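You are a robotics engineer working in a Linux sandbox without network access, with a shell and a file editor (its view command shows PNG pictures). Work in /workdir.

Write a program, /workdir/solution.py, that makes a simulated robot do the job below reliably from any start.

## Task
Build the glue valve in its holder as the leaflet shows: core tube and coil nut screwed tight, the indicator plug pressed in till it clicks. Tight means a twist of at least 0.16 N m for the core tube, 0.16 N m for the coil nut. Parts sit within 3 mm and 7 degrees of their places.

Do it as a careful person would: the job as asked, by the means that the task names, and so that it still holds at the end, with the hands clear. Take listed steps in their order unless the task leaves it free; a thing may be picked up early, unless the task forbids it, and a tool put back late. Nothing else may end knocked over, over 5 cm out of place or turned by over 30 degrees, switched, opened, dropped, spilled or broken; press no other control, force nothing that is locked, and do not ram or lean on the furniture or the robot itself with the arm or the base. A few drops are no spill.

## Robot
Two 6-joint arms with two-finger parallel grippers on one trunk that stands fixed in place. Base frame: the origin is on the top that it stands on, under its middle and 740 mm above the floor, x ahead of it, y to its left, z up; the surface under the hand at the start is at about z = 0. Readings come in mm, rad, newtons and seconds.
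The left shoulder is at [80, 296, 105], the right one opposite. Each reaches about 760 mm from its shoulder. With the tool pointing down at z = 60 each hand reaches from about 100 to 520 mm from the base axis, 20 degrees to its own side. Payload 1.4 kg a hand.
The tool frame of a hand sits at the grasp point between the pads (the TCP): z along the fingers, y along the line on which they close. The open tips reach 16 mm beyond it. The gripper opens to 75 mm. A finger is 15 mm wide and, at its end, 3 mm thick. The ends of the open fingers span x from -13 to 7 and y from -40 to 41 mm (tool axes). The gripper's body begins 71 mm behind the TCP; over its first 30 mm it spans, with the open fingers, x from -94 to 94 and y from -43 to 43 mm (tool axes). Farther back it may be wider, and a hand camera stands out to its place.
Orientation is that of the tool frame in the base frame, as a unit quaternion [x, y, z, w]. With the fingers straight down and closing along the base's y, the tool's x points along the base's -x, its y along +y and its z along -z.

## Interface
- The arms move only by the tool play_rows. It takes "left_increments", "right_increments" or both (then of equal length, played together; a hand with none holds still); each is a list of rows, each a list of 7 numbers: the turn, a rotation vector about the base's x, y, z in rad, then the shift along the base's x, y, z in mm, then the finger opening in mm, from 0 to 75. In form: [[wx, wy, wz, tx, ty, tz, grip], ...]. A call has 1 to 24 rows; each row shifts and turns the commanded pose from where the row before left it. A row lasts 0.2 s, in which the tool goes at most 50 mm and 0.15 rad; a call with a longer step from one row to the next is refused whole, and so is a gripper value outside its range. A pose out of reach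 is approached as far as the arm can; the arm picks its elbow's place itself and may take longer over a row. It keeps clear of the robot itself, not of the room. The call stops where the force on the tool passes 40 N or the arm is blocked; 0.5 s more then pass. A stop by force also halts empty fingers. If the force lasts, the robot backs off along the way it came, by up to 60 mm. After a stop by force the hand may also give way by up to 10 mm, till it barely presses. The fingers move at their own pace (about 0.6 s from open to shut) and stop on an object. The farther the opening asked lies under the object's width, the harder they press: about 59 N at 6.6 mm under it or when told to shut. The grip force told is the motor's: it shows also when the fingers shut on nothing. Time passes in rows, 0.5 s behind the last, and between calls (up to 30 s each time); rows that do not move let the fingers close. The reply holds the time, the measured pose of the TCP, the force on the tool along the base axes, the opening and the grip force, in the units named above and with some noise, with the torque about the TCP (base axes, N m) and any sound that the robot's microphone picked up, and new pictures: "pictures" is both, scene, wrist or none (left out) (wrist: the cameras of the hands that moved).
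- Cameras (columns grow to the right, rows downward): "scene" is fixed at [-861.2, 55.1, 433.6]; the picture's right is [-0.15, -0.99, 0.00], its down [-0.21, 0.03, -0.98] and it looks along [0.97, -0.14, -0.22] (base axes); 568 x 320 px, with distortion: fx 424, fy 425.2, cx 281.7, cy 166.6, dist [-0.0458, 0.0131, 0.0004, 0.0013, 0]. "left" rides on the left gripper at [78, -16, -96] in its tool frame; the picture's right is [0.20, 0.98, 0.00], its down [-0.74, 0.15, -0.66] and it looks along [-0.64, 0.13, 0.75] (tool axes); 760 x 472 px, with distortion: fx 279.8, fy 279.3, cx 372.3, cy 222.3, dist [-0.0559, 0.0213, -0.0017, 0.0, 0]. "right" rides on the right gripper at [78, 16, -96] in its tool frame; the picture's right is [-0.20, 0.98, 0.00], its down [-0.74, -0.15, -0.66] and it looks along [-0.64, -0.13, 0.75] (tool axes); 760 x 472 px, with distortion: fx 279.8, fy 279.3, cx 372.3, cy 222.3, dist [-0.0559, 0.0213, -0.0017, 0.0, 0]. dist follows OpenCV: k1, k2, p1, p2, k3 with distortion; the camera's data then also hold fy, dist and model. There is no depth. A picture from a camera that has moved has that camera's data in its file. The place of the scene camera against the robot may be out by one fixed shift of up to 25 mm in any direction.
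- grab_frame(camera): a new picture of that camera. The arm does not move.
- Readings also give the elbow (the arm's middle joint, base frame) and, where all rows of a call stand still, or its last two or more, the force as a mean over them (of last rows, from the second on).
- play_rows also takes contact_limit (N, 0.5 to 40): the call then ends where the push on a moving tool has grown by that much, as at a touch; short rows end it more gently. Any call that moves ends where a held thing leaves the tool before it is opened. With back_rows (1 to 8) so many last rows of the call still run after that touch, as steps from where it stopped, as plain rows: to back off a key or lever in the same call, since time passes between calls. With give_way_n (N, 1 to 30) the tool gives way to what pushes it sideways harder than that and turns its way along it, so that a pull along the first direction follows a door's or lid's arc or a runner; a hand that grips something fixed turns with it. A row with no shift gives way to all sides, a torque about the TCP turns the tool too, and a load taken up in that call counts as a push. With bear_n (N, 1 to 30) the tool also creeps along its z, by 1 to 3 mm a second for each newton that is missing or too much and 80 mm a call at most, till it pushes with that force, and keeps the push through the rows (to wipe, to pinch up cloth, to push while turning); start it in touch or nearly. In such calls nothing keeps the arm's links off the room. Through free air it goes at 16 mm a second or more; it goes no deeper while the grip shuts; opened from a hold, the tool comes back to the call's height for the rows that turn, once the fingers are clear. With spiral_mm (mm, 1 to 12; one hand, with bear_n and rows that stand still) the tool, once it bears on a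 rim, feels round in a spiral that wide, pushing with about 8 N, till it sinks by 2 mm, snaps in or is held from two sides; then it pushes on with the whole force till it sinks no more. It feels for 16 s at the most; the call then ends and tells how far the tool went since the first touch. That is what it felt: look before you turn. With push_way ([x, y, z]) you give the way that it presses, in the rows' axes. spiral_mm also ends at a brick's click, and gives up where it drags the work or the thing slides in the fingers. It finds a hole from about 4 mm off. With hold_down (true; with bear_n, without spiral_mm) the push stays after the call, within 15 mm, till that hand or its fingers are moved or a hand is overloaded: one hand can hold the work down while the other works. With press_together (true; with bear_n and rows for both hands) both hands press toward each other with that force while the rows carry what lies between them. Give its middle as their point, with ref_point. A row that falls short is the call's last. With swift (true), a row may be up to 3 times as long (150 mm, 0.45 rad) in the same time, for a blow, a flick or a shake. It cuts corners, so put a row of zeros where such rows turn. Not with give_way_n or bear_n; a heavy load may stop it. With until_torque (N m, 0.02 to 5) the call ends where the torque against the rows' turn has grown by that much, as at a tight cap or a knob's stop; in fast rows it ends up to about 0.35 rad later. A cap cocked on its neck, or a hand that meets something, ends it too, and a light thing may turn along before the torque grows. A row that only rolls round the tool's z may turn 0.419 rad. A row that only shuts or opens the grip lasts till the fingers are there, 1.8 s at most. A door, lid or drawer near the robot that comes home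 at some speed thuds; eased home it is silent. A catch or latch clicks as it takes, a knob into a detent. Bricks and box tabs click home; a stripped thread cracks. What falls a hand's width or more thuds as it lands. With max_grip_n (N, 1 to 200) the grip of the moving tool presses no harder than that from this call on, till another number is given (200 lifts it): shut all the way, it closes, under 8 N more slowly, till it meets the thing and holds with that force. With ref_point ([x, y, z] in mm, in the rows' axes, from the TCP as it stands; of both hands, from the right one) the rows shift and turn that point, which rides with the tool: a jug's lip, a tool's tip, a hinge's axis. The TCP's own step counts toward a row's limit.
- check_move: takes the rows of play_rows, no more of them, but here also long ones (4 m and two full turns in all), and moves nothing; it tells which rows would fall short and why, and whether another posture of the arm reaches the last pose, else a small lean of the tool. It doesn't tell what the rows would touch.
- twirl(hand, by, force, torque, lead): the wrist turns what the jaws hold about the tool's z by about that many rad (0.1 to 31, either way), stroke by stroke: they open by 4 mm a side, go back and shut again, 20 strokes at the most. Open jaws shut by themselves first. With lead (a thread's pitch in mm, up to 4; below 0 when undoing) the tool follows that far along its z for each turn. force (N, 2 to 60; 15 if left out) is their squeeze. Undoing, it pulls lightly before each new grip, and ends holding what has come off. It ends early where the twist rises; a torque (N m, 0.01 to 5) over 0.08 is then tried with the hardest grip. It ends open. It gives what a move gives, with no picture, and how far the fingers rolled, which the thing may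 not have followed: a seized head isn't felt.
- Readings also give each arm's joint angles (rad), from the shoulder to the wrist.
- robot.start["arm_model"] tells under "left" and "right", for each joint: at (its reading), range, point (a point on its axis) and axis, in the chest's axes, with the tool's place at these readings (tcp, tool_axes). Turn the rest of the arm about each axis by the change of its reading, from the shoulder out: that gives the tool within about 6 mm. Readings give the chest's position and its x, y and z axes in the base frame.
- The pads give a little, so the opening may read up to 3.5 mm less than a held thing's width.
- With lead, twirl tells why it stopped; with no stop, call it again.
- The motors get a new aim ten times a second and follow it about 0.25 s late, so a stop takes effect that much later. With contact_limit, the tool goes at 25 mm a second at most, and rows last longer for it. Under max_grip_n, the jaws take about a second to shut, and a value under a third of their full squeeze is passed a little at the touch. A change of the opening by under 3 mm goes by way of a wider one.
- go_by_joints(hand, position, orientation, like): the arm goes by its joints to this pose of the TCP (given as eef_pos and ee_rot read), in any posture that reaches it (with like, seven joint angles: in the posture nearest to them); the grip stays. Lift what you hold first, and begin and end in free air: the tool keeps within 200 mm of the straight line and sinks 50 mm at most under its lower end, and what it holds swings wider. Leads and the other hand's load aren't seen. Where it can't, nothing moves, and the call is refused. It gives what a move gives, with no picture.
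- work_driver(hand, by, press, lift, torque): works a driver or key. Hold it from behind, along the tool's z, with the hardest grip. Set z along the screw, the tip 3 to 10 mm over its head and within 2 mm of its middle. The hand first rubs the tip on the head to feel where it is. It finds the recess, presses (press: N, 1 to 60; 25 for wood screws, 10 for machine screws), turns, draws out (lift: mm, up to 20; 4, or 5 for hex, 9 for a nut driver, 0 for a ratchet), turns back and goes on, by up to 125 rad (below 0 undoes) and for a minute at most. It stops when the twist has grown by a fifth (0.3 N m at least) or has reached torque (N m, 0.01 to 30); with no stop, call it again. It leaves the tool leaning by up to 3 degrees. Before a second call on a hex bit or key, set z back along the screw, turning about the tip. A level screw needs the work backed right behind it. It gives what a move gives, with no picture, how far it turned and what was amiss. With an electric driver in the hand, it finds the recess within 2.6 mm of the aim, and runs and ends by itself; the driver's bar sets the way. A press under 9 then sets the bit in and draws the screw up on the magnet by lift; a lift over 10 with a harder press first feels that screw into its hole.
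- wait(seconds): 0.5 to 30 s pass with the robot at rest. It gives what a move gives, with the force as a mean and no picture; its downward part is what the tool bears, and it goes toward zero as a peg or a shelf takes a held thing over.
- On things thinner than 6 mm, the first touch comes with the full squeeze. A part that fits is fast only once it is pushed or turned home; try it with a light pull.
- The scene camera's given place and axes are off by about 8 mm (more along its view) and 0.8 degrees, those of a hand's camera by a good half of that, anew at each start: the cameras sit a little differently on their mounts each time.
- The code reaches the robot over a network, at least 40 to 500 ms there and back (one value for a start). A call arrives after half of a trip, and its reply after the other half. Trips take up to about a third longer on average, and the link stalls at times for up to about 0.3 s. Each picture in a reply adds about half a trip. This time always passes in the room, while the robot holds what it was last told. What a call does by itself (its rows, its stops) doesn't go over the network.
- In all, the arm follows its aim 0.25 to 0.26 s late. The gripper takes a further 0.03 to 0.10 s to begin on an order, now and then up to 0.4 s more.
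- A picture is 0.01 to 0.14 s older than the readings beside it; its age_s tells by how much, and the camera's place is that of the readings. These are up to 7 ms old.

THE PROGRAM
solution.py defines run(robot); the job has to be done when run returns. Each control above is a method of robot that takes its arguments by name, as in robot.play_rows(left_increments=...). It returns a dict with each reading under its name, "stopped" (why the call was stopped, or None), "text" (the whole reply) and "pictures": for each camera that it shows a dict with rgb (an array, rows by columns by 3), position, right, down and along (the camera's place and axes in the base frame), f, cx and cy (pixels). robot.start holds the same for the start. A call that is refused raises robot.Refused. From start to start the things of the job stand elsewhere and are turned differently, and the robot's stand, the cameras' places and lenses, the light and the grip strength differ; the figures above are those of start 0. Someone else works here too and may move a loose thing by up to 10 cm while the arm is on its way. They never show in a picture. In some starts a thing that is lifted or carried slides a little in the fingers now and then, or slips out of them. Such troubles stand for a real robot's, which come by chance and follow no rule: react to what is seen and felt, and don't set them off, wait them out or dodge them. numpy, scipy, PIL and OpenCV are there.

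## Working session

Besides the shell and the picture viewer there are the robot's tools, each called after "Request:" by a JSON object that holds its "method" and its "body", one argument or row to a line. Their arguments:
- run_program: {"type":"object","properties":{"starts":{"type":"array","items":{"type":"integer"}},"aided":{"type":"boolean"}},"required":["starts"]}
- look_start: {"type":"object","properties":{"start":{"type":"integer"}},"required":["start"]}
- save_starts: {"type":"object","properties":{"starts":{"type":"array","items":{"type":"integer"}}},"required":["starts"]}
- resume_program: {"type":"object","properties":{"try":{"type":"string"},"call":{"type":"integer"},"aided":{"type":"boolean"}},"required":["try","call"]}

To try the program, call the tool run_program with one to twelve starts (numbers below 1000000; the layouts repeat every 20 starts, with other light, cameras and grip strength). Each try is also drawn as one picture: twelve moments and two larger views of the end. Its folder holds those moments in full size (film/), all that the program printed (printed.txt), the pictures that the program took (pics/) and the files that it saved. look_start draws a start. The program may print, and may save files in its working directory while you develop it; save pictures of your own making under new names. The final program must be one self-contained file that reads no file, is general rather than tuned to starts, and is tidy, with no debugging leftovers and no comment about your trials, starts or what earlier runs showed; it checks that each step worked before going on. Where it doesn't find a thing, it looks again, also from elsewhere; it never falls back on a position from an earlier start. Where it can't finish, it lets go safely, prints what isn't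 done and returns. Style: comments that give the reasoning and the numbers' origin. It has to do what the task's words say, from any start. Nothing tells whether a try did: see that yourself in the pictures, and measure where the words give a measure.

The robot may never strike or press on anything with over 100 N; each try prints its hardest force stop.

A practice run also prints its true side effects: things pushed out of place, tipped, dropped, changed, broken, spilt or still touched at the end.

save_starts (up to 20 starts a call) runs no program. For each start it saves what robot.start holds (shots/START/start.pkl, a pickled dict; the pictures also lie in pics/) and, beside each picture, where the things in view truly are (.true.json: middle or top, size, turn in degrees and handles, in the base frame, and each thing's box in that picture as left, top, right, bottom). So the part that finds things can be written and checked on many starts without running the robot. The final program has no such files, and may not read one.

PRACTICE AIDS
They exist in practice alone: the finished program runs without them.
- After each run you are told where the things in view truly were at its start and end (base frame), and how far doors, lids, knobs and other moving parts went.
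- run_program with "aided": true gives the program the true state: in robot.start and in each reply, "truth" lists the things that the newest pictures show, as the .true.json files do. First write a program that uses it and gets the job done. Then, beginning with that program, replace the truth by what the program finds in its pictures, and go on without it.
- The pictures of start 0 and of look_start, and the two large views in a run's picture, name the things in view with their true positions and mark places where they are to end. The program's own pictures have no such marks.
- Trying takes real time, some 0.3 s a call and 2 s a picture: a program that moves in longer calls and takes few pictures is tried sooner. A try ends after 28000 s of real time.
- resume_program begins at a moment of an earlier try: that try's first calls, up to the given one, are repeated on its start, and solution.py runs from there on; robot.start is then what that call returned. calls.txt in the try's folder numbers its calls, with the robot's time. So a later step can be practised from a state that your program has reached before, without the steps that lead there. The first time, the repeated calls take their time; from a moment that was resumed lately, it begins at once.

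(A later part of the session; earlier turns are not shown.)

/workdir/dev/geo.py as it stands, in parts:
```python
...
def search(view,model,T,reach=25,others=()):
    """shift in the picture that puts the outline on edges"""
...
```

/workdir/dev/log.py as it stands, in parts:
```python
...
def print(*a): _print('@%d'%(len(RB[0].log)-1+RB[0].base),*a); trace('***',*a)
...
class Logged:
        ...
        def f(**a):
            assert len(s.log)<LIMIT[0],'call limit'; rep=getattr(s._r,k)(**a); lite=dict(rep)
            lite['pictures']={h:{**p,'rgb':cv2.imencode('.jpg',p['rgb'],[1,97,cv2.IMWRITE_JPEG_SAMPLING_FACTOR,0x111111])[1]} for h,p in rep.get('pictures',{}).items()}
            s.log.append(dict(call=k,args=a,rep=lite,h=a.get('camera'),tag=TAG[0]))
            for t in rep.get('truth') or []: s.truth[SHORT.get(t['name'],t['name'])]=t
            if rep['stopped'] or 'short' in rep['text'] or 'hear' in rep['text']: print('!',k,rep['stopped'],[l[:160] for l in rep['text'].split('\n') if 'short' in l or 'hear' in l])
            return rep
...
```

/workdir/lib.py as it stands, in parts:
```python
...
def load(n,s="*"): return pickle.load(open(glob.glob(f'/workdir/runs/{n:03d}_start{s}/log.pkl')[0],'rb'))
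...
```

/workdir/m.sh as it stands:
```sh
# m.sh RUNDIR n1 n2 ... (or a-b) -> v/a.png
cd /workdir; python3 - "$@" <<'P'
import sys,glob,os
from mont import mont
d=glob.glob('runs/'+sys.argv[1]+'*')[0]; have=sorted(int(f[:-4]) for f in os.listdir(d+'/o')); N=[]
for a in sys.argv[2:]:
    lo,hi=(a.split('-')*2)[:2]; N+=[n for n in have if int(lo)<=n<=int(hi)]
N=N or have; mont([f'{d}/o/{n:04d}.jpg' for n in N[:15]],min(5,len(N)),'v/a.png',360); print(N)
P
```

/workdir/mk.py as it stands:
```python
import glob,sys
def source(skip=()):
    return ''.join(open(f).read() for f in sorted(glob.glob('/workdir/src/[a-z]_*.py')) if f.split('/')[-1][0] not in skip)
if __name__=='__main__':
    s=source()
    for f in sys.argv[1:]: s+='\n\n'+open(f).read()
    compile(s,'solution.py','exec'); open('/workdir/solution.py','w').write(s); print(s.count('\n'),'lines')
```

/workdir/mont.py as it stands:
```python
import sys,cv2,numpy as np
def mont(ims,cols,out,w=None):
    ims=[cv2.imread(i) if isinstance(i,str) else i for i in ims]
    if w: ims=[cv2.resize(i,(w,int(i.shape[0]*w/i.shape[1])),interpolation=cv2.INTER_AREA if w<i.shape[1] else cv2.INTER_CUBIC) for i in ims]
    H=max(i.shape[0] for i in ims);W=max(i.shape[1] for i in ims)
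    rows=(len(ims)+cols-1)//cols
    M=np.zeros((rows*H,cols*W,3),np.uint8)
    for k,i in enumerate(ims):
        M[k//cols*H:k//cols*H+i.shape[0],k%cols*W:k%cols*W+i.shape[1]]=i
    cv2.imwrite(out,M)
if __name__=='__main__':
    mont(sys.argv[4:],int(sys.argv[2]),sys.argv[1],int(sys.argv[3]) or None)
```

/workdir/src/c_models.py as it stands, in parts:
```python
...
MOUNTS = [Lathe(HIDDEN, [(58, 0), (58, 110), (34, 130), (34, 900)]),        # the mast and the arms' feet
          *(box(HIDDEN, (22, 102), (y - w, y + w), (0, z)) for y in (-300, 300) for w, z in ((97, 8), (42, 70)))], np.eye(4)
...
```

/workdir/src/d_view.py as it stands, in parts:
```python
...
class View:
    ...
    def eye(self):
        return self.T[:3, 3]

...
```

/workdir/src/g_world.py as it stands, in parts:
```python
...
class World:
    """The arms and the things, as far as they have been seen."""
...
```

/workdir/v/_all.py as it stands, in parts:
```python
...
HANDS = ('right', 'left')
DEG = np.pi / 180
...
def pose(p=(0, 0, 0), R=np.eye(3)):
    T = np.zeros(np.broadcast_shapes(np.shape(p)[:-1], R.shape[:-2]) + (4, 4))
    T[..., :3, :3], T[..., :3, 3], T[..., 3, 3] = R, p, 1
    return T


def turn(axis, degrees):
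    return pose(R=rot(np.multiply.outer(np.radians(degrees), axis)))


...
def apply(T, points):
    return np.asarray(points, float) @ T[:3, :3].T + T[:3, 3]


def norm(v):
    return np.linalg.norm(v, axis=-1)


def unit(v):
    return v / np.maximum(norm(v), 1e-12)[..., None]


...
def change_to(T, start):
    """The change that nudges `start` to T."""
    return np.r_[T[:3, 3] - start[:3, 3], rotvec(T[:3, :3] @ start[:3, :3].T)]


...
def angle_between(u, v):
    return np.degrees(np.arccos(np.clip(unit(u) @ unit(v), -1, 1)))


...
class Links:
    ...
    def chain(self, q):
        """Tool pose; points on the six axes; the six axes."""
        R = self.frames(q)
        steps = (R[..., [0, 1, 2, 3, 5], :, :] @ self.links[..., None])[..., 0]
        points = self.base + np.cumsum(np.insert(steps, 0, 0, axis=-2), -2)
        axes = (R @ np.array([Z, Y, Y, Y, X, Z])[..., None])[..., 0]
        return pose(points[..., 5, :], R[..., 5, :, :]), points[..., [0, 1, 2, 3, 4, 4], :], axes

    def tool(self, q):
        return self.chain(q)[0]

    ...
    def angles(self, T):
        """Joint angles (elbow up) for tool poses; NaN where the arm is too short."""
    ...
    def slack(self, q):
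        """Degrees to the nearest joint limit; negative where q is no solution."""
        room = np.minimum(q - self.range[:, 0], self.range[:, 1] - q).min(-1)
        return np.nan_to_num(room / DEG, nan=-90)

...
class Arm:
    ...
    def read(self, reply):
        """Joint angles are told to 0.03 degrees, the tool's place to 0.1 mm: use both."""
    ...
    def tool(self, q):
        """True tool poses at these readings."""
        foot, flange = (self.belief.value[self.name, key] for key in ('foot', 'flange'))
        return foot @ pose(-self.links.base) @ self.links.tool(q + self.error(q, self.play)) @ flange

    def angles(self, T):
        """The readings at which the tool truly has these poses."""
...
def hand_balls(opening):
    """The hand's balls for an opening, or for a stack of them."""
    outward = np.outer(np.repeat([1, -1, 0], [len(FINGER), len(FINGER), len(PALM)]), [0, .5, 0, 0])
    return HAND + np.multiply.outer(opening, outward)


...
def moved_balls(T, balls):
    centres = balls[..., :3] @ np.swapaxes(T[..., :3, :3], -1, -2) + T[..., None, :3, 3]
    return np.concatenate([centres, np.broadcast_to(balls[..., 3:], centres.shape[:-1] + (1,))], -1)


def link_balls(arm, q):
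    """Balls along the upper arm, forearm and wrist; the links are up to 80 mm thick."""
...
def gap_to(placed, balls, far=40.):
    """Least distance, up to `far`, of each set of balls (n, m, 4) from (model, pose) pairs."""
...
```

View /workdir/v/b.png

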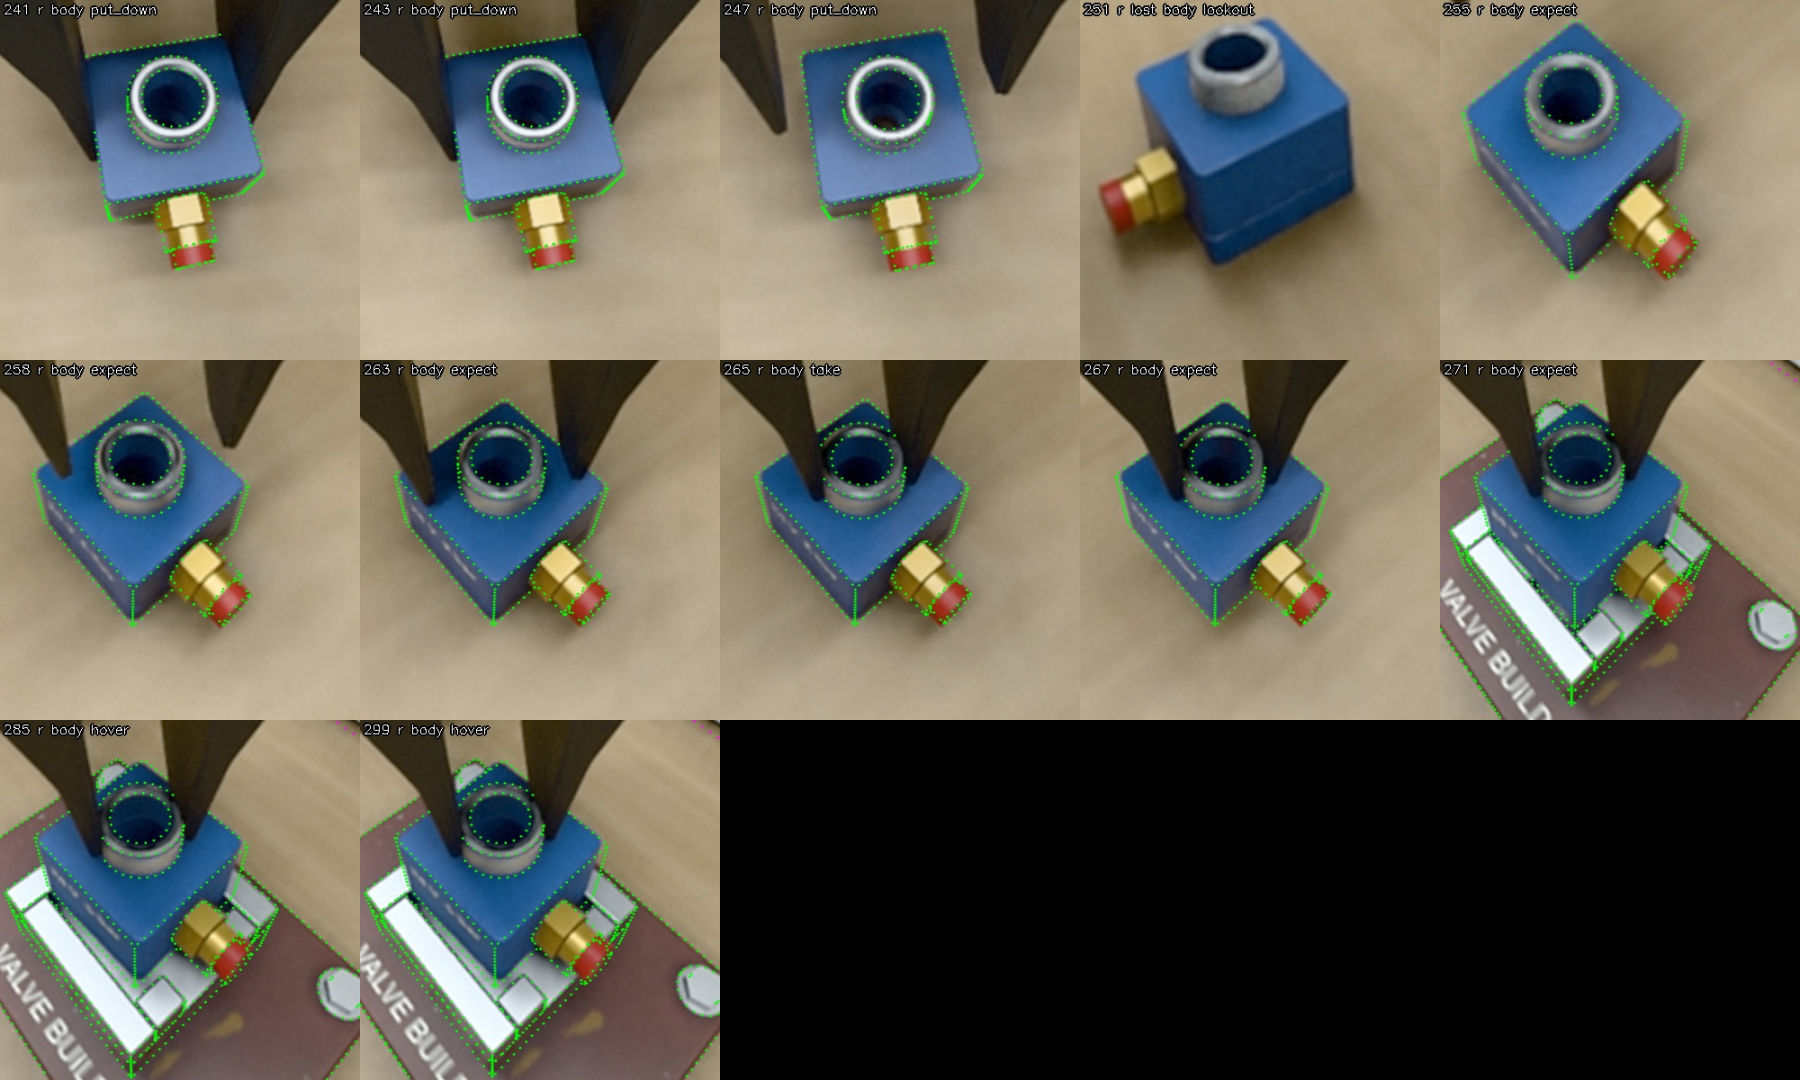

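View /workdir/v/a.png

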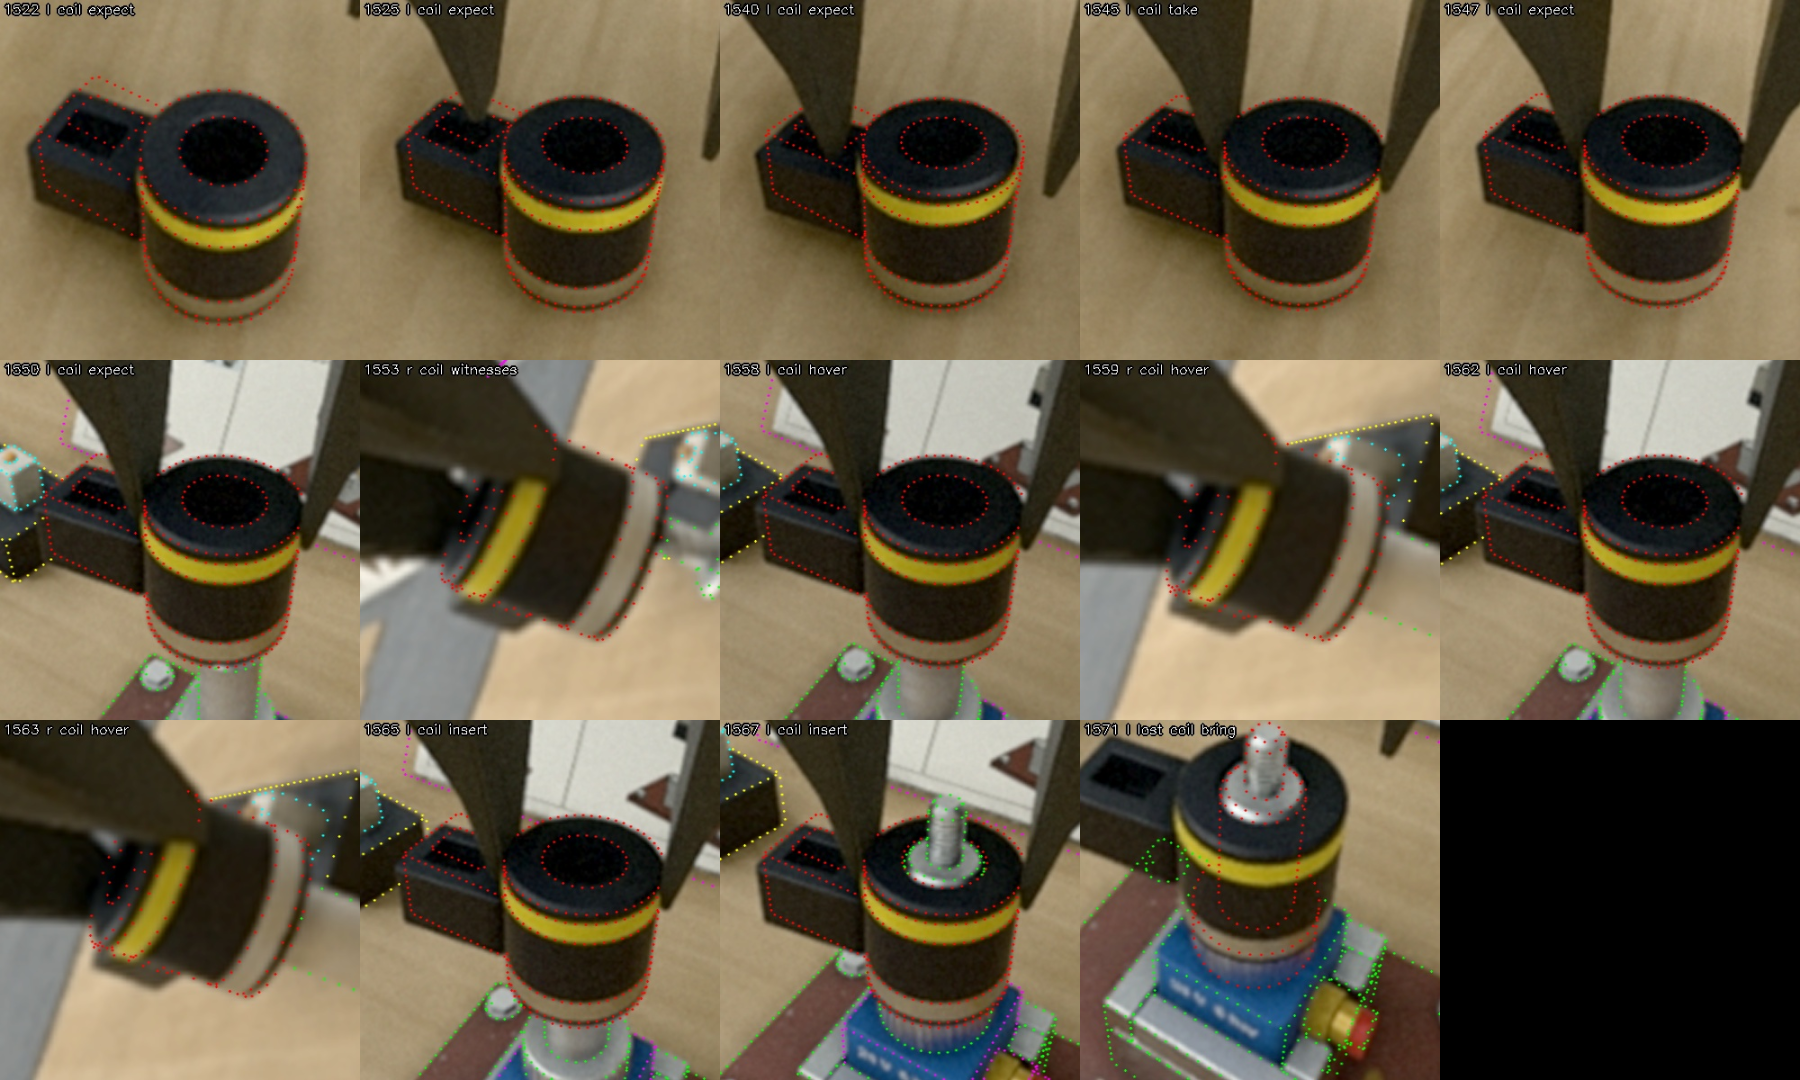

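```bash
cd /workdir; cat lib.py rp.py x2.py; tail -22 runs/029_start3/trace.txt | cut -c1-220; cat > y1.py <<'E'
from lib import *
import pickle
L=pickle.load(open('runs/029_start3/log.pkl','rb'))
W=World(L[0]['rep'])
for k in range(42,len(L)):
    r=L[k]['rep']
    for a in W.arms.values():
        a.read(r)
        b=np.concatenate([moved_balls(a.links.tool(a.q[None]),hand_balls(75)),link_balls(a,a.q[None])[:,2:]],1)[0]
        g=gap_to([(MOUNTS[0][:1],np.eye(4))],b[:,None],200); i=g.argmin()
        print(k,L[k]['call'],a.name,(a.q/DEG).round(),r[a.name+'_eef_pos'],g[i].round(),b[i].round(),i)
    if 'short' in r['text']: print(r['text'][:400])
E
python3 y1.py
```

```text
import mk,pickle,glob,time,sys,json
from mont import mont
_s=mk.source(); open('/workdir/v/_all.py','w').write(_s)
exec(compile(_s,'/workdir/v/_all.py','exec'))
np.set_printoptions(suppress=True,precision=2,linewidth=170)
def load(n,s="*"): return pickle.load(open(glob.glob(f'/workdir/runs/{n:03d}_start{s}/log.pkl')[0],'rb'))
def survey(s): return load(8 if s<10 else 9,s)
def draw(view,things,hiding=(),pad=14,size=420,text=None,gamma=.75):
    U=[view.outline(m,T,[t for j,t in enumerate(things) if j!=i]+list(hiding),2.5)[1] for i,(m,T) in enumerate(things)]
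    u=np.vstack(U)
    if not len(u): u=np.array([[0,0],view.size])
    c=(u.min(0)+u.max(0))/2; r=int((u.max(0)-u.min(0)).max()/2+pad); k=size/(2*r); lo=c.astype(int)-r
    M=np.array([[k,0,(.5-lo[0])*k-.5],[0,k,(.5-lo[1])*k-.5]])
    im=cv2.warpAffine(np.ascontiguousarray(view.rgb[:,:,::-1]),M,(size,size),flags=cv2.INTER_CUBIC); im=(255*(im/255.)**gamma).astype(np.uint8)
    for uu,c in zip(U,[(0,255,0),(255,0,255),(0,255,255),(255,255,0),(0,0,255)]*4):
        for p in (uu-lo+.5)*k-.5: cv2.circle(im,(int(round(p[0]*4)),int(round(p[1]*4))),3,c,-1,cv2.LINE_AA,2)
    im=cv2.rotate(im,cv2.ROTATE_180)
    if text: cv2.putText(im,str(text),(3,15),0,.5,(0,0,0),3); cv2.putText(im,str(text),(3,15),0,.5,(255,255,255),1)
    return im
from lib import *
import os
exec(open('dev/log.py').read().split('class Logged')[0]); SHORT={'valve body':'body','brass nozzle':'nozzle','armature needle':'needle','return spring':'spring','core tube':'tube','round coil':'coil','coil nut':'nut','indicator plug':'plug','valve parts block':'rack'}
def truth_pose(t):
    n=SHORT.get(t['name'],t['name']); c=np.array(t['centre']); R=turn(Z,t['yaw']+180*(n=='coil')); off={'body':7.3,'coil':13.5}.get(n,0)
    if t['tilt']>45: return pose(c)@R@turn(X,t['tilt'])@pose((0,0,-t['size'][2]/2))
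    return pose(c)@R@pose((-off,0,-t['size'][2]/2))
def shots_of(s):
    L=survey(s); W=World(L[0]['rep']); shots=[]; P={h:[] for h in HANDS}; TR={}
    for e in L:
        for t in e['rep'].get('truth') or []: TR.setdefault(SHORT.get(t['name'],t['name']),t)
    for e in L[1:]:
        r=e['rep']
        if 'left_eef_pos' not in r: continue
        for a in W.arms.values(): a.read(r)
        for h,p in r.get('pictures',{}).items():
            if h in HANDS and W.arms[h].opening>70 and len(P[h])<6: P[h].append(p); shots.append(Shot(p,W.arms[h]))
    for h in HANDS: W.learn_camera(W.arms[h],P[h])
    return W,shots,TR
if __name__=='__main__':
    W,shots,TR=shots_of(int(sys.argv[1])); mont([cv2.rotate(sh.rgb[:,:,::-1],cv2.ROTATE_180) for sh in shots],3,'v/a.png'); print(len(shots)); print({k:(t['centre'],t['tilt']) for k,t in TR.items()})
from rp import *
from multiprocessing import Pool
TP={r[0]:r[2] for r in pickle.load(open('v/tints.pkl','rb'))}
COL=np.array([(120,170,200),(255,60,0),(0,220,255),(255,255,255),(0,0,0),(0,0,255),(90,90,90)],np.uint8)
def err(n,T,U):
    m=middle_of(n)[0]; d=norm(apply(T,m)-apply(U,m))
    if n in ROUND: a=angle_between(T[:3,2],U[:3,2])
    else:
        a=norm(rotvec(T@inv(U)))/DEG
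        if n in('rack','plug'): a=min(a,norm(rotvec(T@turn(Z,180)@inv(U)))/DEG)
    return d,a
def one(s):
    cv2.setNumThreads(1); W,shots,TR=shots_of(s); t0=time.time(); W.shots=shots; out=f'{s}:'
    for n in ['holder','rack','plug','spring','body','coil','nut','nozzle','tube','needle']:
        F=Finder(W,n,shots,*(((300,0),600) if n=='holder' else (W.at('holder')[:2,3],450))); U=TP[s][n] if n=='holder' else truth_pose(TR[n]) if n in TR else None
        if not (B:=F.best()): out+=f' {n} NONE'; continue
        F.accept(B); T=B.T; c=(0,B.merit,0,B.views,T,B.shot); C=[]
        if n=='holder':
            sc,L=find_leaflet(W); W.set_down('leaflet',L,spread(1,1)); e=err('leaflet',L,truth_pose(TR['leaflet'])); out+=f' leaf {sc:.2f} {e[0]:.0f} {e[1]:.0f}'
        e=err(n,W.at(n),U) if U is not None else (999,999); ratio=C[1][0]/c[0] if len(C)>1 else 0
        if e[0]>30 or e[1]>30:
            sh=c[5]; sh.refresh(); m=apply(T,middle_of(n)[0]); u=sh.pixels(m).astype(int); r=45; ims=[]
            for im in (sh.rgb[:,:,::-1].copy(),COL[F.paints[sh]]):
                im=cv2.resize(cv2.copyMakeBorder(im,99,99,99,99,0)[max(u[1]+99-r,0):u[1]+99+r,max(u[0]+99-r,0):u[0]+99+r],(180,180),interpolation=cv2.INTER_NEAREST)
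                for p in ((sh.outline(MODELS[n],T)[1]-u+r+.5)*2).astype(int): cv2.circle(im,tuple(map(int,p)),0,(0,255,0))
                ims.append(cv2.rotate(im,cv2.ROTATE_180))
            im=np.hstack(ims); cv2.putText(im,f'{s} {n} {m[0]:.0f},{m[1]:.0f}',(2,12),0,.45,(255,0,255),1); cv2.imwrite(f'v/bad_{s:02d}_{n}.png',im)
        out+=f' {n[:4]}{c[3]}'+(f' BAD({e[0]:.0f},{e[1]:.0f},r{ratio:.2f})' if e[0]>20 or e[1]>10 else '')
    print(out,round(time.time()-t0),flush=True)
if __name__=='__main__':
    os.system('rm -f v/bad_*'); Pool(2).map(one,[int(a) for a in sys.argv[1:]] or range(20),1)
    if B:=sorted(glob.glob('v/bad_*')): mont(B,4,'v/a.png')
find holder 12 (np.float64(1.14), np.int64(3), array([317., -41.,  18.]), np.float64(1.0)) None
find rack 12 (np.float64(2.85), np.int64(3), array([347., 180.,  15.]), np.float64(1.0)) ([341.0, 176.0, 15.0], 0)
find plug 12 (np.float64(2.92), np.int64(3), array([374., 118.,  38.]), np.float64(1.0)) ([366.0, 115.0, 39.0], 0)
find spring 12 (np.float64(2.97), np.int64(3), array([357., 159.,  33.]), np.float64(1.0)) ([349.0, 156.0, 33.0], 0)
find body 12 (np.float64(1.82), np.int64(3), array([155., -15.,  18.]), np.float64(1.0)) ([147.0, -14.0, 18.0], 0)
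find coil 12 (np.float64(1.57), np.int64(3), array([ 252., -195.,   18.]), np.float64(1.0)) ([246.0, -193.0, 18.0], 0)
find nut 12 (np.float64(3.79), np.int64(3), array([ 316., -132.,    5.]), np.float64(1.0)) ([309.0, -132.0, 8.0], 0)
find nozzle 12 (np.float64(2.64), np.int64(3), array([437., 303.,  17.]), np.float64(1.0)) ([429.0, 301.0, 17.0], 0)
find tube 12 (np.float64(0.36), np.int64(3), array([ 426., -169.,   32.]), np.float64(1.0)) ([420.0, -169.0, 33.0], 0)
find needle 12 (np.float64(-0.06), np.int64(1), array([196., 216.,   6.]), np.float64(0.0)) ([196.0, 200.0, 6.0], 90)
find needle 12 (np.float64(-0.06), np.int64(1), array([196., 216.,   6.]), np.float64(0.0)) ([196.0, 200.0, 6.0], 90)
*** ! play_rows None ["left hand out of reach, approached as far as the arm can: row 15 (row 15: the arm would meet the robot's body; short by 8.0 mm and 0.07 rad)"]
*** Not done: body, nozzle, needle, spring, tube, coil, nut, plug (the left arm stopped: it fell short of its aim)
*** real 132 cpu 34 sim 102.4
42 play_rows right [-10. -13. 107.  82.   0.  -0.] [237.6, -331.1, 161.9] 200 [ 240. -292.  147.    2.] 0
42 play_rows left [ 10. -10.  87.  80.   0.  -0.] [307.2, 344.2, 238.4] 200 [301. 383. 223.   2.] 0
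43 play_rows right [-10. -13. 107.  82.   0.  -0.] [237.6, -331.1, 161.9] 200 [ 240. -292.  147.    2.] 0
43 play_rows left [ 10. -13. 107.  82.   0.   0.] [238.8, 331.5, 163.2] 200 [227. 369. 148.   2.] 0
44 go_by_joints right [-10. -13. 107.  82.   0.  -0.] [237.6, -331.1, 161.9] 200 [ 240. -292.  147.    2.] 0
44 go_by_joints left [ 10. -13. 107.  83.   0.  -0.] [238.8, 331.5, 163.2] 200 [227. 369. 148.   2.] 0
45 play_rows right [-10. -13. 107.  82.   0.  -0.] [237.5, -331.1, 161.9] 200 [ 240. -292.  147.    2.] 0
45 play_rows left [ 10. -13. 107.  82.   0.  -0.] [238.8, 331.5, 163.2] 200 [227. 369. 148.   2.] 0
46 play_rows right [-10. -13. 107.  82.   0.  -0.] [237.5, -331.1, 161.9] 200 [ 240. -292.  147.    2.] 0
46 play_rows left [-46. -43. 132.  77. -14. -10.] [152.0, 251.9, 121.3] 168 [118. 198. 189.  14.] 76
time_s: 97.0
left_eef_pos: [152.0, 251.9, 121.3]
left_ee_rot: [0.287, 0.943, 0.048, 0.163]
left_force: [0.7, -0.4, 1.0]
left_moment: [0.01, 0.1, -0.03]
left_opening: 75.0
left_grasp_force: 0.0
left_joint angles: [0.796, -0.756, 0.0, 2.307, 1.342, 1.812, 0.175]
left_elbow: [-52.9, 415.0, 297.1]
left hand out of reach, approached as far as the arm can: row 15 (row 15: the arm would meet the robot's 
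47 go_by_joints right [-10. -13. 107.  82.   0.  -0.] [237.5, -331.1, 161.9] 200 [ 240. -292.  147.    2.] 0
47 go_by_joints left [-46. -43. 132.  77. -14. -10.] [152.1, 251.8, 121.4] 168 [118. 198. 189.  14.] 76
48 play_rows right [-10. -13. 107.  82.   0.  -0.] [237.5, -331.1, 161.9] 200 [ 240. -292.  147.    2.] 0
48 play_rows left [ 10. -13. 109.  83.   2.  -2.] [228.7, 324.8, 155.8] 200 [215. 362. 140.   2.] 0
49 go_by_joints right [-10. -13. 107.  82.   0.  -0.] [237.5, -331.1, 161.9] 200 [ 240. -292.  147.    2.] 0
49 go_by_joints left [ 10. -13. 109.  83.   2.  -2.] [228.9, 325.0, 155.6] 200 [215. 362. 140.   2.] 0
```

```bash
cd /workdir; cat > dev/e4.py <<'E'
def run(robot):
    import pickle
    W=World(robot.start); out=[]; ch=np.random.default_rng(0)
    for k in range(260):
        a=W.arms[HANDS[k%2]]; s=np.sign(a.links.base[1]); T0=a.links.tool(a.q)
        for _ in range(200):
            R=turn(Z,ch.uniform(0,360))@turn(Y,ch.choice([0,0,20,40,60]))@turn(Z,ch.uniform(0,360))@turn(Y,180); z=ch.choice([10,25,60,120,170])
            if k%4<2: c=np.array([0,0,z]); d=apply(turn(Z,s*ch.uniform(-25,35)),X); A,B=c+250*d,c+60*d
            else: c=np.r_[a.links.base[:2],z]; d=apply(turn(Z,-s*ch.uniform(-20,70)),X); A,B=c+250*d,c+60*d
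            P=np.array([pose(A+(B-A)*f)@R for f in np.linspace(0,1,20)]); q=a.links.angles(P); ok=a.links.slack(q)>1
            n=ok.argmin() if not ok.all() else 20
            if n>=13 and abs(np.diff(q[:n],axis=0)).max()<.5: break
        else: continue
        mid=a.links.tool(np.linspace(a.q,q[0],5)); poses=[*mid,*P[1:n]]
        rows=[[*map(float,np.roll(change_to(b,c),3)),float(ch.choice([20,45])) if i<0 else (25. if k%8<4 else 55.)] for i,(c,b) in enumerate(zip(poses,poses[1:]))]
        try: r=robot.check_move(**{a.name+'_increments':rows}); t=r['text']
        except robot.Refused as e: t='REF '+str(e)
        out.append((a.name,k,np.array(poses),rows[0][6],t))
    pickle.dump((robot.start,out),open('probe.pkl','wb')); print(out[0][4][:600]); print(out[2][4][:600])
E
python3 mk.py dev/e4.py
```

```text
1932 lines
```

Request:
{"method": "run_program", "body": {
  "starts": [3]
}}

```text
start 3: the program ran to its end; ended at 22 s after 260 calls; force stops 0; side effects: none; picture: runs/030_start3/film.png
truly, at the start (base frame, mm): brass nozzle middle [429.0, 301.0, 17.0], turned 76.0 degrees; armature needle middle [196.0, 200.0, 6.0], turned -93.0 degrees; return spring middle [349.0, 156.0, 33.0], turned -68.0 degrees; round coil middle [246.0, -193.0, 18.0], turned -158.0 degrees; core tube middle [420.0, -169.0, 33.0], turned -98.0 degrees; coil nut middle [309.0, -132.0, 8.0], turned -156.0 degrees; indicator plug middle [366.0, 115.0, 39.0], turned -68.0 degrees; valve parts block middle [341.0, 176.0, 15.0], turned -68.0 degrees; grease tub middle [630.0, -350.0, 37.0], turned -90.0 degrees; shim carton middle [630.0, 400.0, 26.0], turned -90.0 degrees; leaflet middle [569.0, -34.0, 133.0], turned -90.0 degrees; clogged element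 middle [315.0, -660.0, 32.0], turned -90.0 degrees
truly, at the end (base frame, mm): brass nozzle middle [429.0, 301.0, 17.0], turned 76.0 degrees; armature needle middle [196.0, 200.0, 6.0], turned -93.0 degrees; return spring middle [349.0, 156.0, 33.0], turned -68.0 degrees; round coil middle [246.0, -193.0, 18.0], turned -158.0 degrees; core tube middle [420.0, -169.0, 33.0], turned -98.0 degrees; coil nut middle [309.0, -132.0, 8.0], turned -156.0 degrees; indicator plug middle [366.0, 115.0, 39.0], turned -68.0 degrees; valve parts block middle [341.0, 176.0, 15.0], turned -68.0 degrees; grease tub middle [630.0, -350.0, 37.0], turned -90.0 degrees; shim carton middle [630.0, 400.0, 26.0], turned -90.0 degrees; leaflet middle [569.0, -34.0, 133.0], turned -90.0 degrees; clogged element middle [315.0, -660.0, 32.0], turned -90.0 degrees
every row is in reach
right hand would fall short: row 18, 19, 20, 21, 22, 23 (row 18: the arm would meet the robot's body; short by 4.0 mm and 0.0 rad; no clear posture reaches the last pose from here)
```

```bash
cd /workdir; cat > y2.py <<'E'
from lib import *
import re,collections
st,out=pickle.load(open('runs/030_start3/probe.pkl','rb')); W=World(st)
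print(collections.Counter(re.sub(r'[\d.,]+','',t.split('(')[-1].split(';')[0]) for *_,t in out))
D=[]
for h,k,P,o,t in out:
    a=W.arms[h]; m=re.search(r'\(row (\d+): ([^;]*); short by ([\d.]+)',t)
    if m and 'body' not in m[2]: continue
    if m:
        r=int(m[1])
        if r<6: D+=[(h,k,P[r],o,2)]; continue
        T=pose(unit(P[r-1][:3,3]-P[r][:3,3])*float(m[3]))@P[r]; D+=[(h,k,T,o,1)]
    else: D+=[(h,k,P[-1],o,0)]
pickle.dump(D,open('v/guard.pkl','wb'))
for mast in (1,0):
  print('mast' if mast else 'base')
  for hit in (1,0):
    rows=[]
    for h,k,T,o,x in D:
        if x!=hit or (k%4<2)!=mast: continue
        a=W.arms[h]; q=a.links.angles(T); b=np.concatenate([moved_balls(T[None],hand_balls(o)),link_balls(a,q[None])[:,6:]],1)[0]
        if mast: g=norm(b[:,:2])-b[:,3]
        else:
            c=np.c_[np.tile(a.links.base[:2],(len(b),1)),b[:,2].clip(0,100)]; g=norm(b[:,:3]-c)-b[:,3]
        i=g.argmin(); rows.append((g[i],T[2,3],norm(T[:2,3]-(0 if mast else a.links.base[:2])),b[i,2],b[i,3],angle_between(T[:3,2],-Z),q[2]/DEG))
    rows=np.array(sorted(rows)); print('hit',hit,len(rows)); print(rows[-14:].round() if hit else rows[:6].round()); print(np.percentile(rows[:,0],[0,25,50,75,100]))
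print(sum(x[4]==2 for x in D))
E
python3 y2.py
```

```text
Counter({"row : the arm would meet the robot's body": 221, 'every row is in reach': 39})
mast
hit 1 99
[[ 58.  10. 111.  85.  14.   0. 120.]
 [ 58.  10.  88.  -3.   2.  60. 151.]
 [ 59.  10. 202.  43.  22.  40. 116.]
 [ 59.  60. 131.  94.  14.  60. 165.]
 [ 59.  10. 147.  85.  14.   0. 114.]
 [ 59.  25.  89.  33.   2.  40. 142.]
 [ 60.  25.  74.  28.   2.  60. 155.]
 [ 61.  10. 128.  85.  14.  20. 138.]
 [ 62.  10.  95.   8.   2.  40. 115.]
 [ 64.  10.  98.   7.   2.  60. 144.]
 [ 66.  10. 104.  84.  14.  60. 167.]
 [ 67.  10.  89.  15.   2.  60. 125.]
 [ 82.  10. 141.  46.  14.  60. 171.]
 [168.  10. 227. 107.  14.  40. 160.]]
[-24.58   1.81  29.24  46.52 167.9 ]
hit 0 31
[[-23. 170. 110. 356.  45.  40.  77.]
 [-12. 170.  60. 283.  42.  40. 102.]
 [-10.  60.  70. 158.  22.   0. 123.]
 [ -8. 120.  60. 195.  14.   0.  92.]
 [ -7. 170. 100. 247.  22.  20. 109.]
 [ -5. 170. 130. 188.  22.  60. 136.]]
[-22.92  -0.84  11.18  26.88  73.52]
base
hit 1 122
[[ 89.  60. 122.  65.   5.  60. 132.]
 [ 91.  25. 140. 100.  14.   0. 145.]
 [ 92.  60. 112.  99.  10.  20. 137.]
 [ 93.  25. 219.  96.  22.  60. 151.]
 [ 93.  10. 153.  85.  14.   0. 148.]
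 [ 94. 120. 111. 109.   2.   0. 128.]
 [ 94. 120. 111. 109.   2.   0. 129.]
 [ 95.  25. 158.  82.  14.  20. 147.]
 [ 95. 120. 111. 113.   2.   0. 130.]
 [ 95.  25. 142. 105.  14.  40. 138.]
 [ 95.  60. 132. 135.  14.   0. 139.]
 [ 96.  10. 232.  43.  22.  40. 152.]
 [102.  25. 138.  92.  14.  40. 136.]
 [114.  10. 199.  85.  14.   0. 144.]]
[ 19.57  61.95  71.12  79.86 113.81]
hit 0 8
[[ 60. 120.  70. 106.   2.   0. 130.]
 [ 78. 120. 110. 131.   4.   0. 131.]
 [ 80. 170.  90. 194.  22.  40. 128.]
 [ 83. 120. 120. 150.   7.   0. 131.]
 [ 83. 120. 120. 150.   7.   0. 131.]
 [ 85. 120. 120. 140.   5.   0. 130.]]
[60.31 79.06 83.09 88.73 99.03]
0
```

```bash
cd /workdir; cat > y3.py <<'E'
from lib import *
st,out=pickle.load(open('runs/030_start3/probe.pkl','rb')); W=World(st); D=pickle.load(open('v/guard.pkl','rb'))
def seg(b,A,B):
    t=((b[:,:3]-A)@(B-A)/((B-A)@(B-A))).clip(0,1); return norm(b[:,:3]-A-t[:,None]*(B-A))-b[:,3]
R=[]
for h,k,T,o,x in D:
    a=W.arms[h]; q=a.links.angles(T); b=moved_balls(T,hand_balls(o)); J=a.links.chain(q)[1]; f=a.links.base*[1,1,0]
    cam=np.ones(len(b),bool); 
    R.append((x,k%4<2,seg(b,f,J[1]).min(),seg(b,J[1],J[2]).min(),seg(b,0*Z,80*Z).min(),*q[1:5]/DEG,T[2,3],norm(T[:2,3]-f[:2]),(T[:2,3]-f[:2])[0]))
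R=np.array(R); print(W.arms['left'].links.base,J[:2])
m=(R[:,0]==1)&(R[:,4]>68); r=R[m]; r=r[np.argsort(r[:,2])]; print(r[-25:].round())
print(np.percentile(r[:,2],[0,10,25,50,75,90]))
E
python3 y3.py
```

```text
[ 60.  300.   64.1] [[ 60.   300.    64.1 ]
 [ 78.72 307.04 105.  ]]
[[  1.   0.  75.  75. 196.  -6. 138.  72.  32.  25. 142.  73.]
 [  1.   0.  75.  75. 283. -32. 128.  83.  -0. 120. 111. 111.]
 [  1.   0.  75.  75. 178. -25. 139.  66.  -0.  60. 132.  84.]
 [  1.   0.  75.  75. 258. -32. 129.  83.  -0. 120. 111. 108.]
 [  1.   0.  75.  82. 383.  17. 134.  55.  56.  10. 199. 187.]
 [  1.   0.  76.  73. 186. -35. 130.  85.  -0. 120. 111.  49.]
 [  1.   0.  77.  37. 131.  23. 132.  79.  31.  60. 122. 114.]
 [  1.   0.  78.  78. 156. -15. 147.  53.  19.  25. 158. 124.]
 [  1.   0.  80.  80.  80.   7. 151.  25. -60.  25. 219. 155.]
 [  1.   0.  83.  83. 373.  10. 136.  71. -16.  25. 138. 130.]
 [  1.   0.  85.  94. 127. -18. 152.  20.  31.  10. 232. 126.]
 [  1.   0.  96.  96.  93. -15. 144.  50.   0.  10. 199.  80.]
 [  1.   1. 121. 121.  82.  -5. 171. -45. -11.  10. 319.  81.]
 [  1.   1. 142. 139. 100. -14. 133.  63. -60. 170. 237.  39.]
 [  1.   1. 200. 164.  79.   3. 106.  65.  19. 120. 286.  67.]
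 [  1.   1. 207. 183.  85.   2. 104.  74.  -0. 120. 262.  17.]
 [  1.   1. 208. 173. 101. -10. 106.  68. -12. 170. 269.   8.]
 [  1.   1. 233. 201.  83.   8.  97.  75.   0. 120. 290.  35.]
 [  1.   1. 234. 159. 107.   6.  88.  86.   0. 170. 267.  15.]
 [  1.   1. 237. 155. 106.   9.  85.  86.  -0. 170. 278.  26.]
 [  1.   1. 246. 205. 110.   3.  90.  78. -18. 170. 301.  30.]
 [  1.   1. 253. 233.  74.  26. 106.  56. -19.  10. 325. 122.]
 [  1.   1. 258. 194.  75.  17.  86.  77.  -0. 120. 324.  23.]
 [  1.   1. 279. 222.  87.  18.  85.  77.   0. 120. 337.  35.]
 [  1.   1. 337. 230. 127.  50.  76.  70. -37.  10. 413. 171.]]
[10.12 35.11 46.77 54.69 67.95 90.57]
```

```bash
cd /workdir; sed -n '/CHECKPOINT nozzle/,/CHECKPOINT needle/p' runs/029_start2/trace.txt | cut -c1-180; sed -n '/CHECKPOINT nozzle/,/CHECKPOINT needle/p' runs/029_start1/trace.txt | cut -c1-180 | head -14; ./m.sh 029_start2 1022-1100
```

```text
CHECKPOINT nozzle 1019
plan nozzle 7.4 left lean 0.0 at [383. 443.   0.] None
1025 l expect nozzle noz=0.65/0.5 |  z 0.0 tilt 0.0 | true [377, 440, 17] foot 0 tilt 0 yaw 16
1028 l expect nozzle noz=0.60/0.8 |  z 0.0 tilt 0.0 | true [377, 440, 17] foot 0 tilt 0 yaw 16
1032 l expect nozzle noz=0.62/1.0 |  z 0.0 tilt 0.0 | true [377, 440, 17] foot 0 tilt 0 yaw 16
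1034 l take nozzle noz=0.58/0.6 |  z 0.1 tilt 0.0 | true [377, 440, 17] foot 0 tilt 1 yaw 16
1036 l expect nozzle noz=0.60/0.5 |  z 30.9 tilt 0.1 | true [377, 440, 48] foot 31 tilt 1 yaw 16
1040 l expect nozzle hol=0.64/0.8 noz=0.55/0.8 bod=0.60/0.8 | xy [ 1.9  -2.07] depth -32.0 sd [0.44 0.56 0.64] z 71.9 tilt 1.0 | true [373, 128, 90] foot 73 tilt 1 yaw -96
1043 r witnesses nozzle hol=0.55/0.9 noz=0.52/0.5 bod=0.46/0.2 | xy [ 1.82 -2.05] depth -32.2 sd [0.44 0.51 0.49] z 72.1 tilt 0.9 | true [373, 128, 90] foot 73 tilt 1 yaw -96
1051 l hover nozzle hol=0.67/0.9 noz=0.53/0.8 bod=0.58/0.8 | xy [0.29 0.34] depth -3.1 sd [0.21 0.35 0.48] z 42.9 tilt 0.3 | true [376, 130, 61] foot 44 tilt 0 yaw -95
1052 r hover nozzle hol=0.53/0.7 bod=0.42/0.2 | xy [0.27 0.34] depth -3.1 sd [0.23 0.36 0.48] z 42.9 tilt 0.3 | true [376, 130, 61] foot 44 tilt 0 yaw -95
1054 l insert nozzle hol=0.67/0.8 noz=0.41/0.4 bod=0.58/0.8 | xy [ 0.27 -0.31] depth 2.0 sd [0.25 1.74 1.9 ] z 37.8 tilt 1.2 | true [375, 130, 55] foot 38 tilt 1 yaw -95
1059 l hover nozzle hol=0.66/0.7 bod=0.58/0.9 noz=0.59/1.1 | xy [-1.07  0.57] depth -4.0 sd [0.25 1.18 1.65] z 43.9 tilt 4.4 | true [376, 130, 61] foot 44 tilt 1 yaw -93
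1060 r hover nozzle hol=0.53/0.7 bod=0.46/0.1 | xy [-1.07  0.57] depth -4.0 sd [0.27 1.18 1.66] z 43.9 tilt 4.4 | true [376, 130, 61] foot 44 tilt 1 yaw -93
1074 l hover nozzle hol=0.67/0.6 bod=0.58/1.0 noz=0.62/0.4 | xy [ 0.54 -0.02] depth -3.3 sd [0.22 1.06 1.51] z 43.2 tilt 4.4 | true [375, 129, 60] foot 43 tilt 0 yaw -94
1075 r hover nozzle hol=0.51/0.7 bod=0.41/0.1 | xy [ 0.54 -0.02] depth -3.3 sd [ 0.62  6.72 10.92] z 43.2 tilt 4.4 | true [375, 129, 60] foot 43 tilt 0 yaw -94
1089 l hover nozzle hol=0.67/0.6 bod=0.57/0.9 noz=0.60/0.4 | xy [0.21 0.25] depth -2.8 sd [0.25 1.82 2.59] z 42.8 tilt 5.9 | true [375, 129, 61] foot 44 tilt 0 yaw -93
1090 r hover nozzle hol=0.52/0.9 bod=0.41/0.2 | xy [0.21 0.25] depth -2.8 sd [0.26 1.82 2.59] z 42.8 tilt 5.9 | true [375, 129, 61] foot 44 tilt 0 yaw -93
1092 l insert nozzle hol=0.67/1.1 bod=0.55/0.8 noz=0.41/0.4 | xy [-0.45 -0.36] depth 2.5 sd [0.21 1.57 2.24] z 37.5 tilt 6.2 | true [375, 130, 55] foot 38 tilt 1 yaw -93
1107 l hover nozzle hol=0.67/1.5 bod=0.61/0.7 noz=0.62/0.3 | xy [-0.13  1.57] depth -3.4 sd [0.21 1.38 1.92] z 43.4 tilt 5.3 | true [377, 130, 61] foot 44 tilt 1 yaw -95
1108 r hover nozzle hol=0.52/0.8 bod=0.43/0.1 | xy [-0.08  1.65] depth -3.5 sd [0.24 1.38 1.92] z 43.5 tilt 5.3 | true [377, 129, 61] foot 44 tilt 1 yaw -95
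1122 l hover nozzle hol=0.68/1.0 bod=0.60/0.6 noz=0.65/0.3 | xy [0.89 0.76] depth -2.9 sd [0.19 1.22 1.7 ] z 42.9 tilt 4.9 | true [376, 129, 61] foot 44 tilt 1 yaw -95
1123 r hover nozzle hol=0.53/0.8 bod=0.42/0.2 | xy [0.89 0.76] depth -2.9 sd [ 0.74  6.81 10.95] z 42.9 tilt 4.9 | true [376, 129, 61] foot 44 tilt 1 yaw -95
1137 l hover nozzle hol=0.67/1.0 bod=0.61/0.6 noz=0.68/0.4 | xy [0.23 1.44] depth -4.2 sd [0.23 1.64 2.28] z 44.2 tilt 5.1 | true [376, 129, 62] foot 45 tilt 1 yaw -95
1138 r hover nozzle hol=0.53/0.8 bod=0.45/0.3 | xy [0.23 1.44] depth -4.2 sd [ 0.8   6.86 11.06] z 44.2 tilt 5.1 | true [376, 129, 62] foot 45 tilt 1 yaw -95
1140 l insert nozzle hol=0.68/1.5 bod=0.60/0.4 noz=0.32/1.1 | xy [-0.54  0.33] depth 2.6 sd [ 0.81  6.85 11.06] z 37.4 tilt 5.9 | true [375, 130, 55] foot 38 tilt 1 yaw -95
1155 l hover nozzle hol=0.68/1.1 bod=0.59/1.2 noz=0.69/0.3 | xy [ 1.48 -0.2 ] depth -2.5 sd [0.22 1.61 2.18] z 42.5 tilt 3.7 | true [375, 129, 61] foot 44 tilt 2 yaw -97
1156 r hover nozzle hol=0.51/0.7 bod=0.41/0.2 noz=0.46/1.2 | xy [-1.24  0.31] depth 9.2 sd [0.56 2.18 0.94] z 31.0 tilt 9.8 | true [375, 129, 61] foot 44 tilt 2 yaw -97
1170 l hover nozzle hol=0.68/0.9 bod=0.63/1.0 noz=0.46/2.8 | xy [ 2.5  -1.21] depth -11.8 sd [0.23 1.26 1.75] z 51.8 tilt 3.1 | true [374, 129, 73] foot 56 tilt 4 yaw -97
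1171 r hover nozzle hol=0.52/0.7 bod=0.45/0.2 noz=0.47/1.2 | xy [ 1.09 -1.2 ] depth -16.2 sd [0.33 0.87 0.97] z 56.1 tilt 2.6 | true [374, 129, 73] foot 56 tilt 4 yaw -97
1185 l hover nozzle hol=0.69/1.0 bod=0.58/1.1 noz=0.70/1.1 | xy [-0.58 -0.03] depth -3.1 sd [0.21 0.56 0.71] z 43.0 tilt 2.2 | true [375, 130, 61] foot 44 tilt 3 yaw -97
1186 r hover nozzle hol=0.50/0.8 bod=0.41/0.1 | xy [-0.58 -0.04] depth -3.1 sd [ 1.    6.71 10.84] z 43.0 tilt 2.2 | true [375, 130, 61] foot 44 tilt 3 yaw -97
1188 l insert nozzle hol=0.68/0.8 bod=0.49/0.9 noz=0.66/0.1 | xy [-0.67 -0.47] depth 3.2 sd [0.34 2.07 2.35] z 36.8 tilt 3.3 | true [374, 130, 55] foot 38 tilt 3 yaw -97
1192 bring (no nozzle)
*** ok nozzle 14.0 0
CHECKPOINT needle 1192
CHECKPOINT nozzle 1107
plan nozzle 8.1 right lean 0.0 at [ 326. -191.   -0.] None
1114 r expect nozzle hol=0.69/0.6 noz=0.74/0.4 |  z -0.4 tilt 0.1 | true [322, -193, 17] foot 0 tilt 0 yaw -150
1117 r expect nozzle hol=0.66/0.6 noz=0.69/0.8 |  z -0.4 tilt 0.1 | true [322, -193, 17] foot 0 tilt 0 yaw -150
1124 r expect nozzle hol=0.65/1.2 noz=0.63/0.5 |  z -0.4 tilt 0.1 | true [322, -193, 17] foot 0 tilt 0 yaw -150
1126 r take nozzle hol=0.71/0.5 noz=0.57/1.0 |  z -0.4 tilt 0.1 | true [322, -193, 17] foot 0 tilt 0 yaw -150
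1128 r expect nozzle hol=0.78/0.5 noz=0.64/0.6 |  z 31.1 tilt 0.3 | true [322, -193, 48] foot 31 tilt 0 yaw -150
*** nozzle: the nozzle does not sit in the fingers as planned
1130 r recover nozzle hol=0.75/1.1 noz=0.59/0.7 |  z 58.4 tilt 0.4 | true [322, -193, 75] foot 58 tilt 0 yaw -150
1134 r put_down nozzle hol=0.62/1.0 noz=0.49/0.7 |  z 11.1 tilt 0.2 | true [268, -278, 28] foot 11 tilt 1 yaw -164
1136 r put_down nozzle hol=0.58/0.9 noz=0.42/0.6 |  z -0.5 tilt 0.3 | true [267, -277, 17] foot 0 tilt 1 yaw -165
1140 r put_down nozzle hol=0.64/0.9 noz=0.66/0.6 |  z -0.5 tilt 0.2 | true [267, -277, 17] foot 0 tilt 0 yaw -165
find nozzle 1 (np.float64(0.69), np.int64(1), array([ 271., -276.,   17.]), np.float64(1.0)) ([267.0, -277.0, 17.0], 0)
1144 lookout (no nozzle)
[1025, 1028, 1032, 1034, 1036, 1040, 1043, 1051, 1052, 1054, 1059, 1060, 1074, 1075, 1089, 1090, 1092]
```

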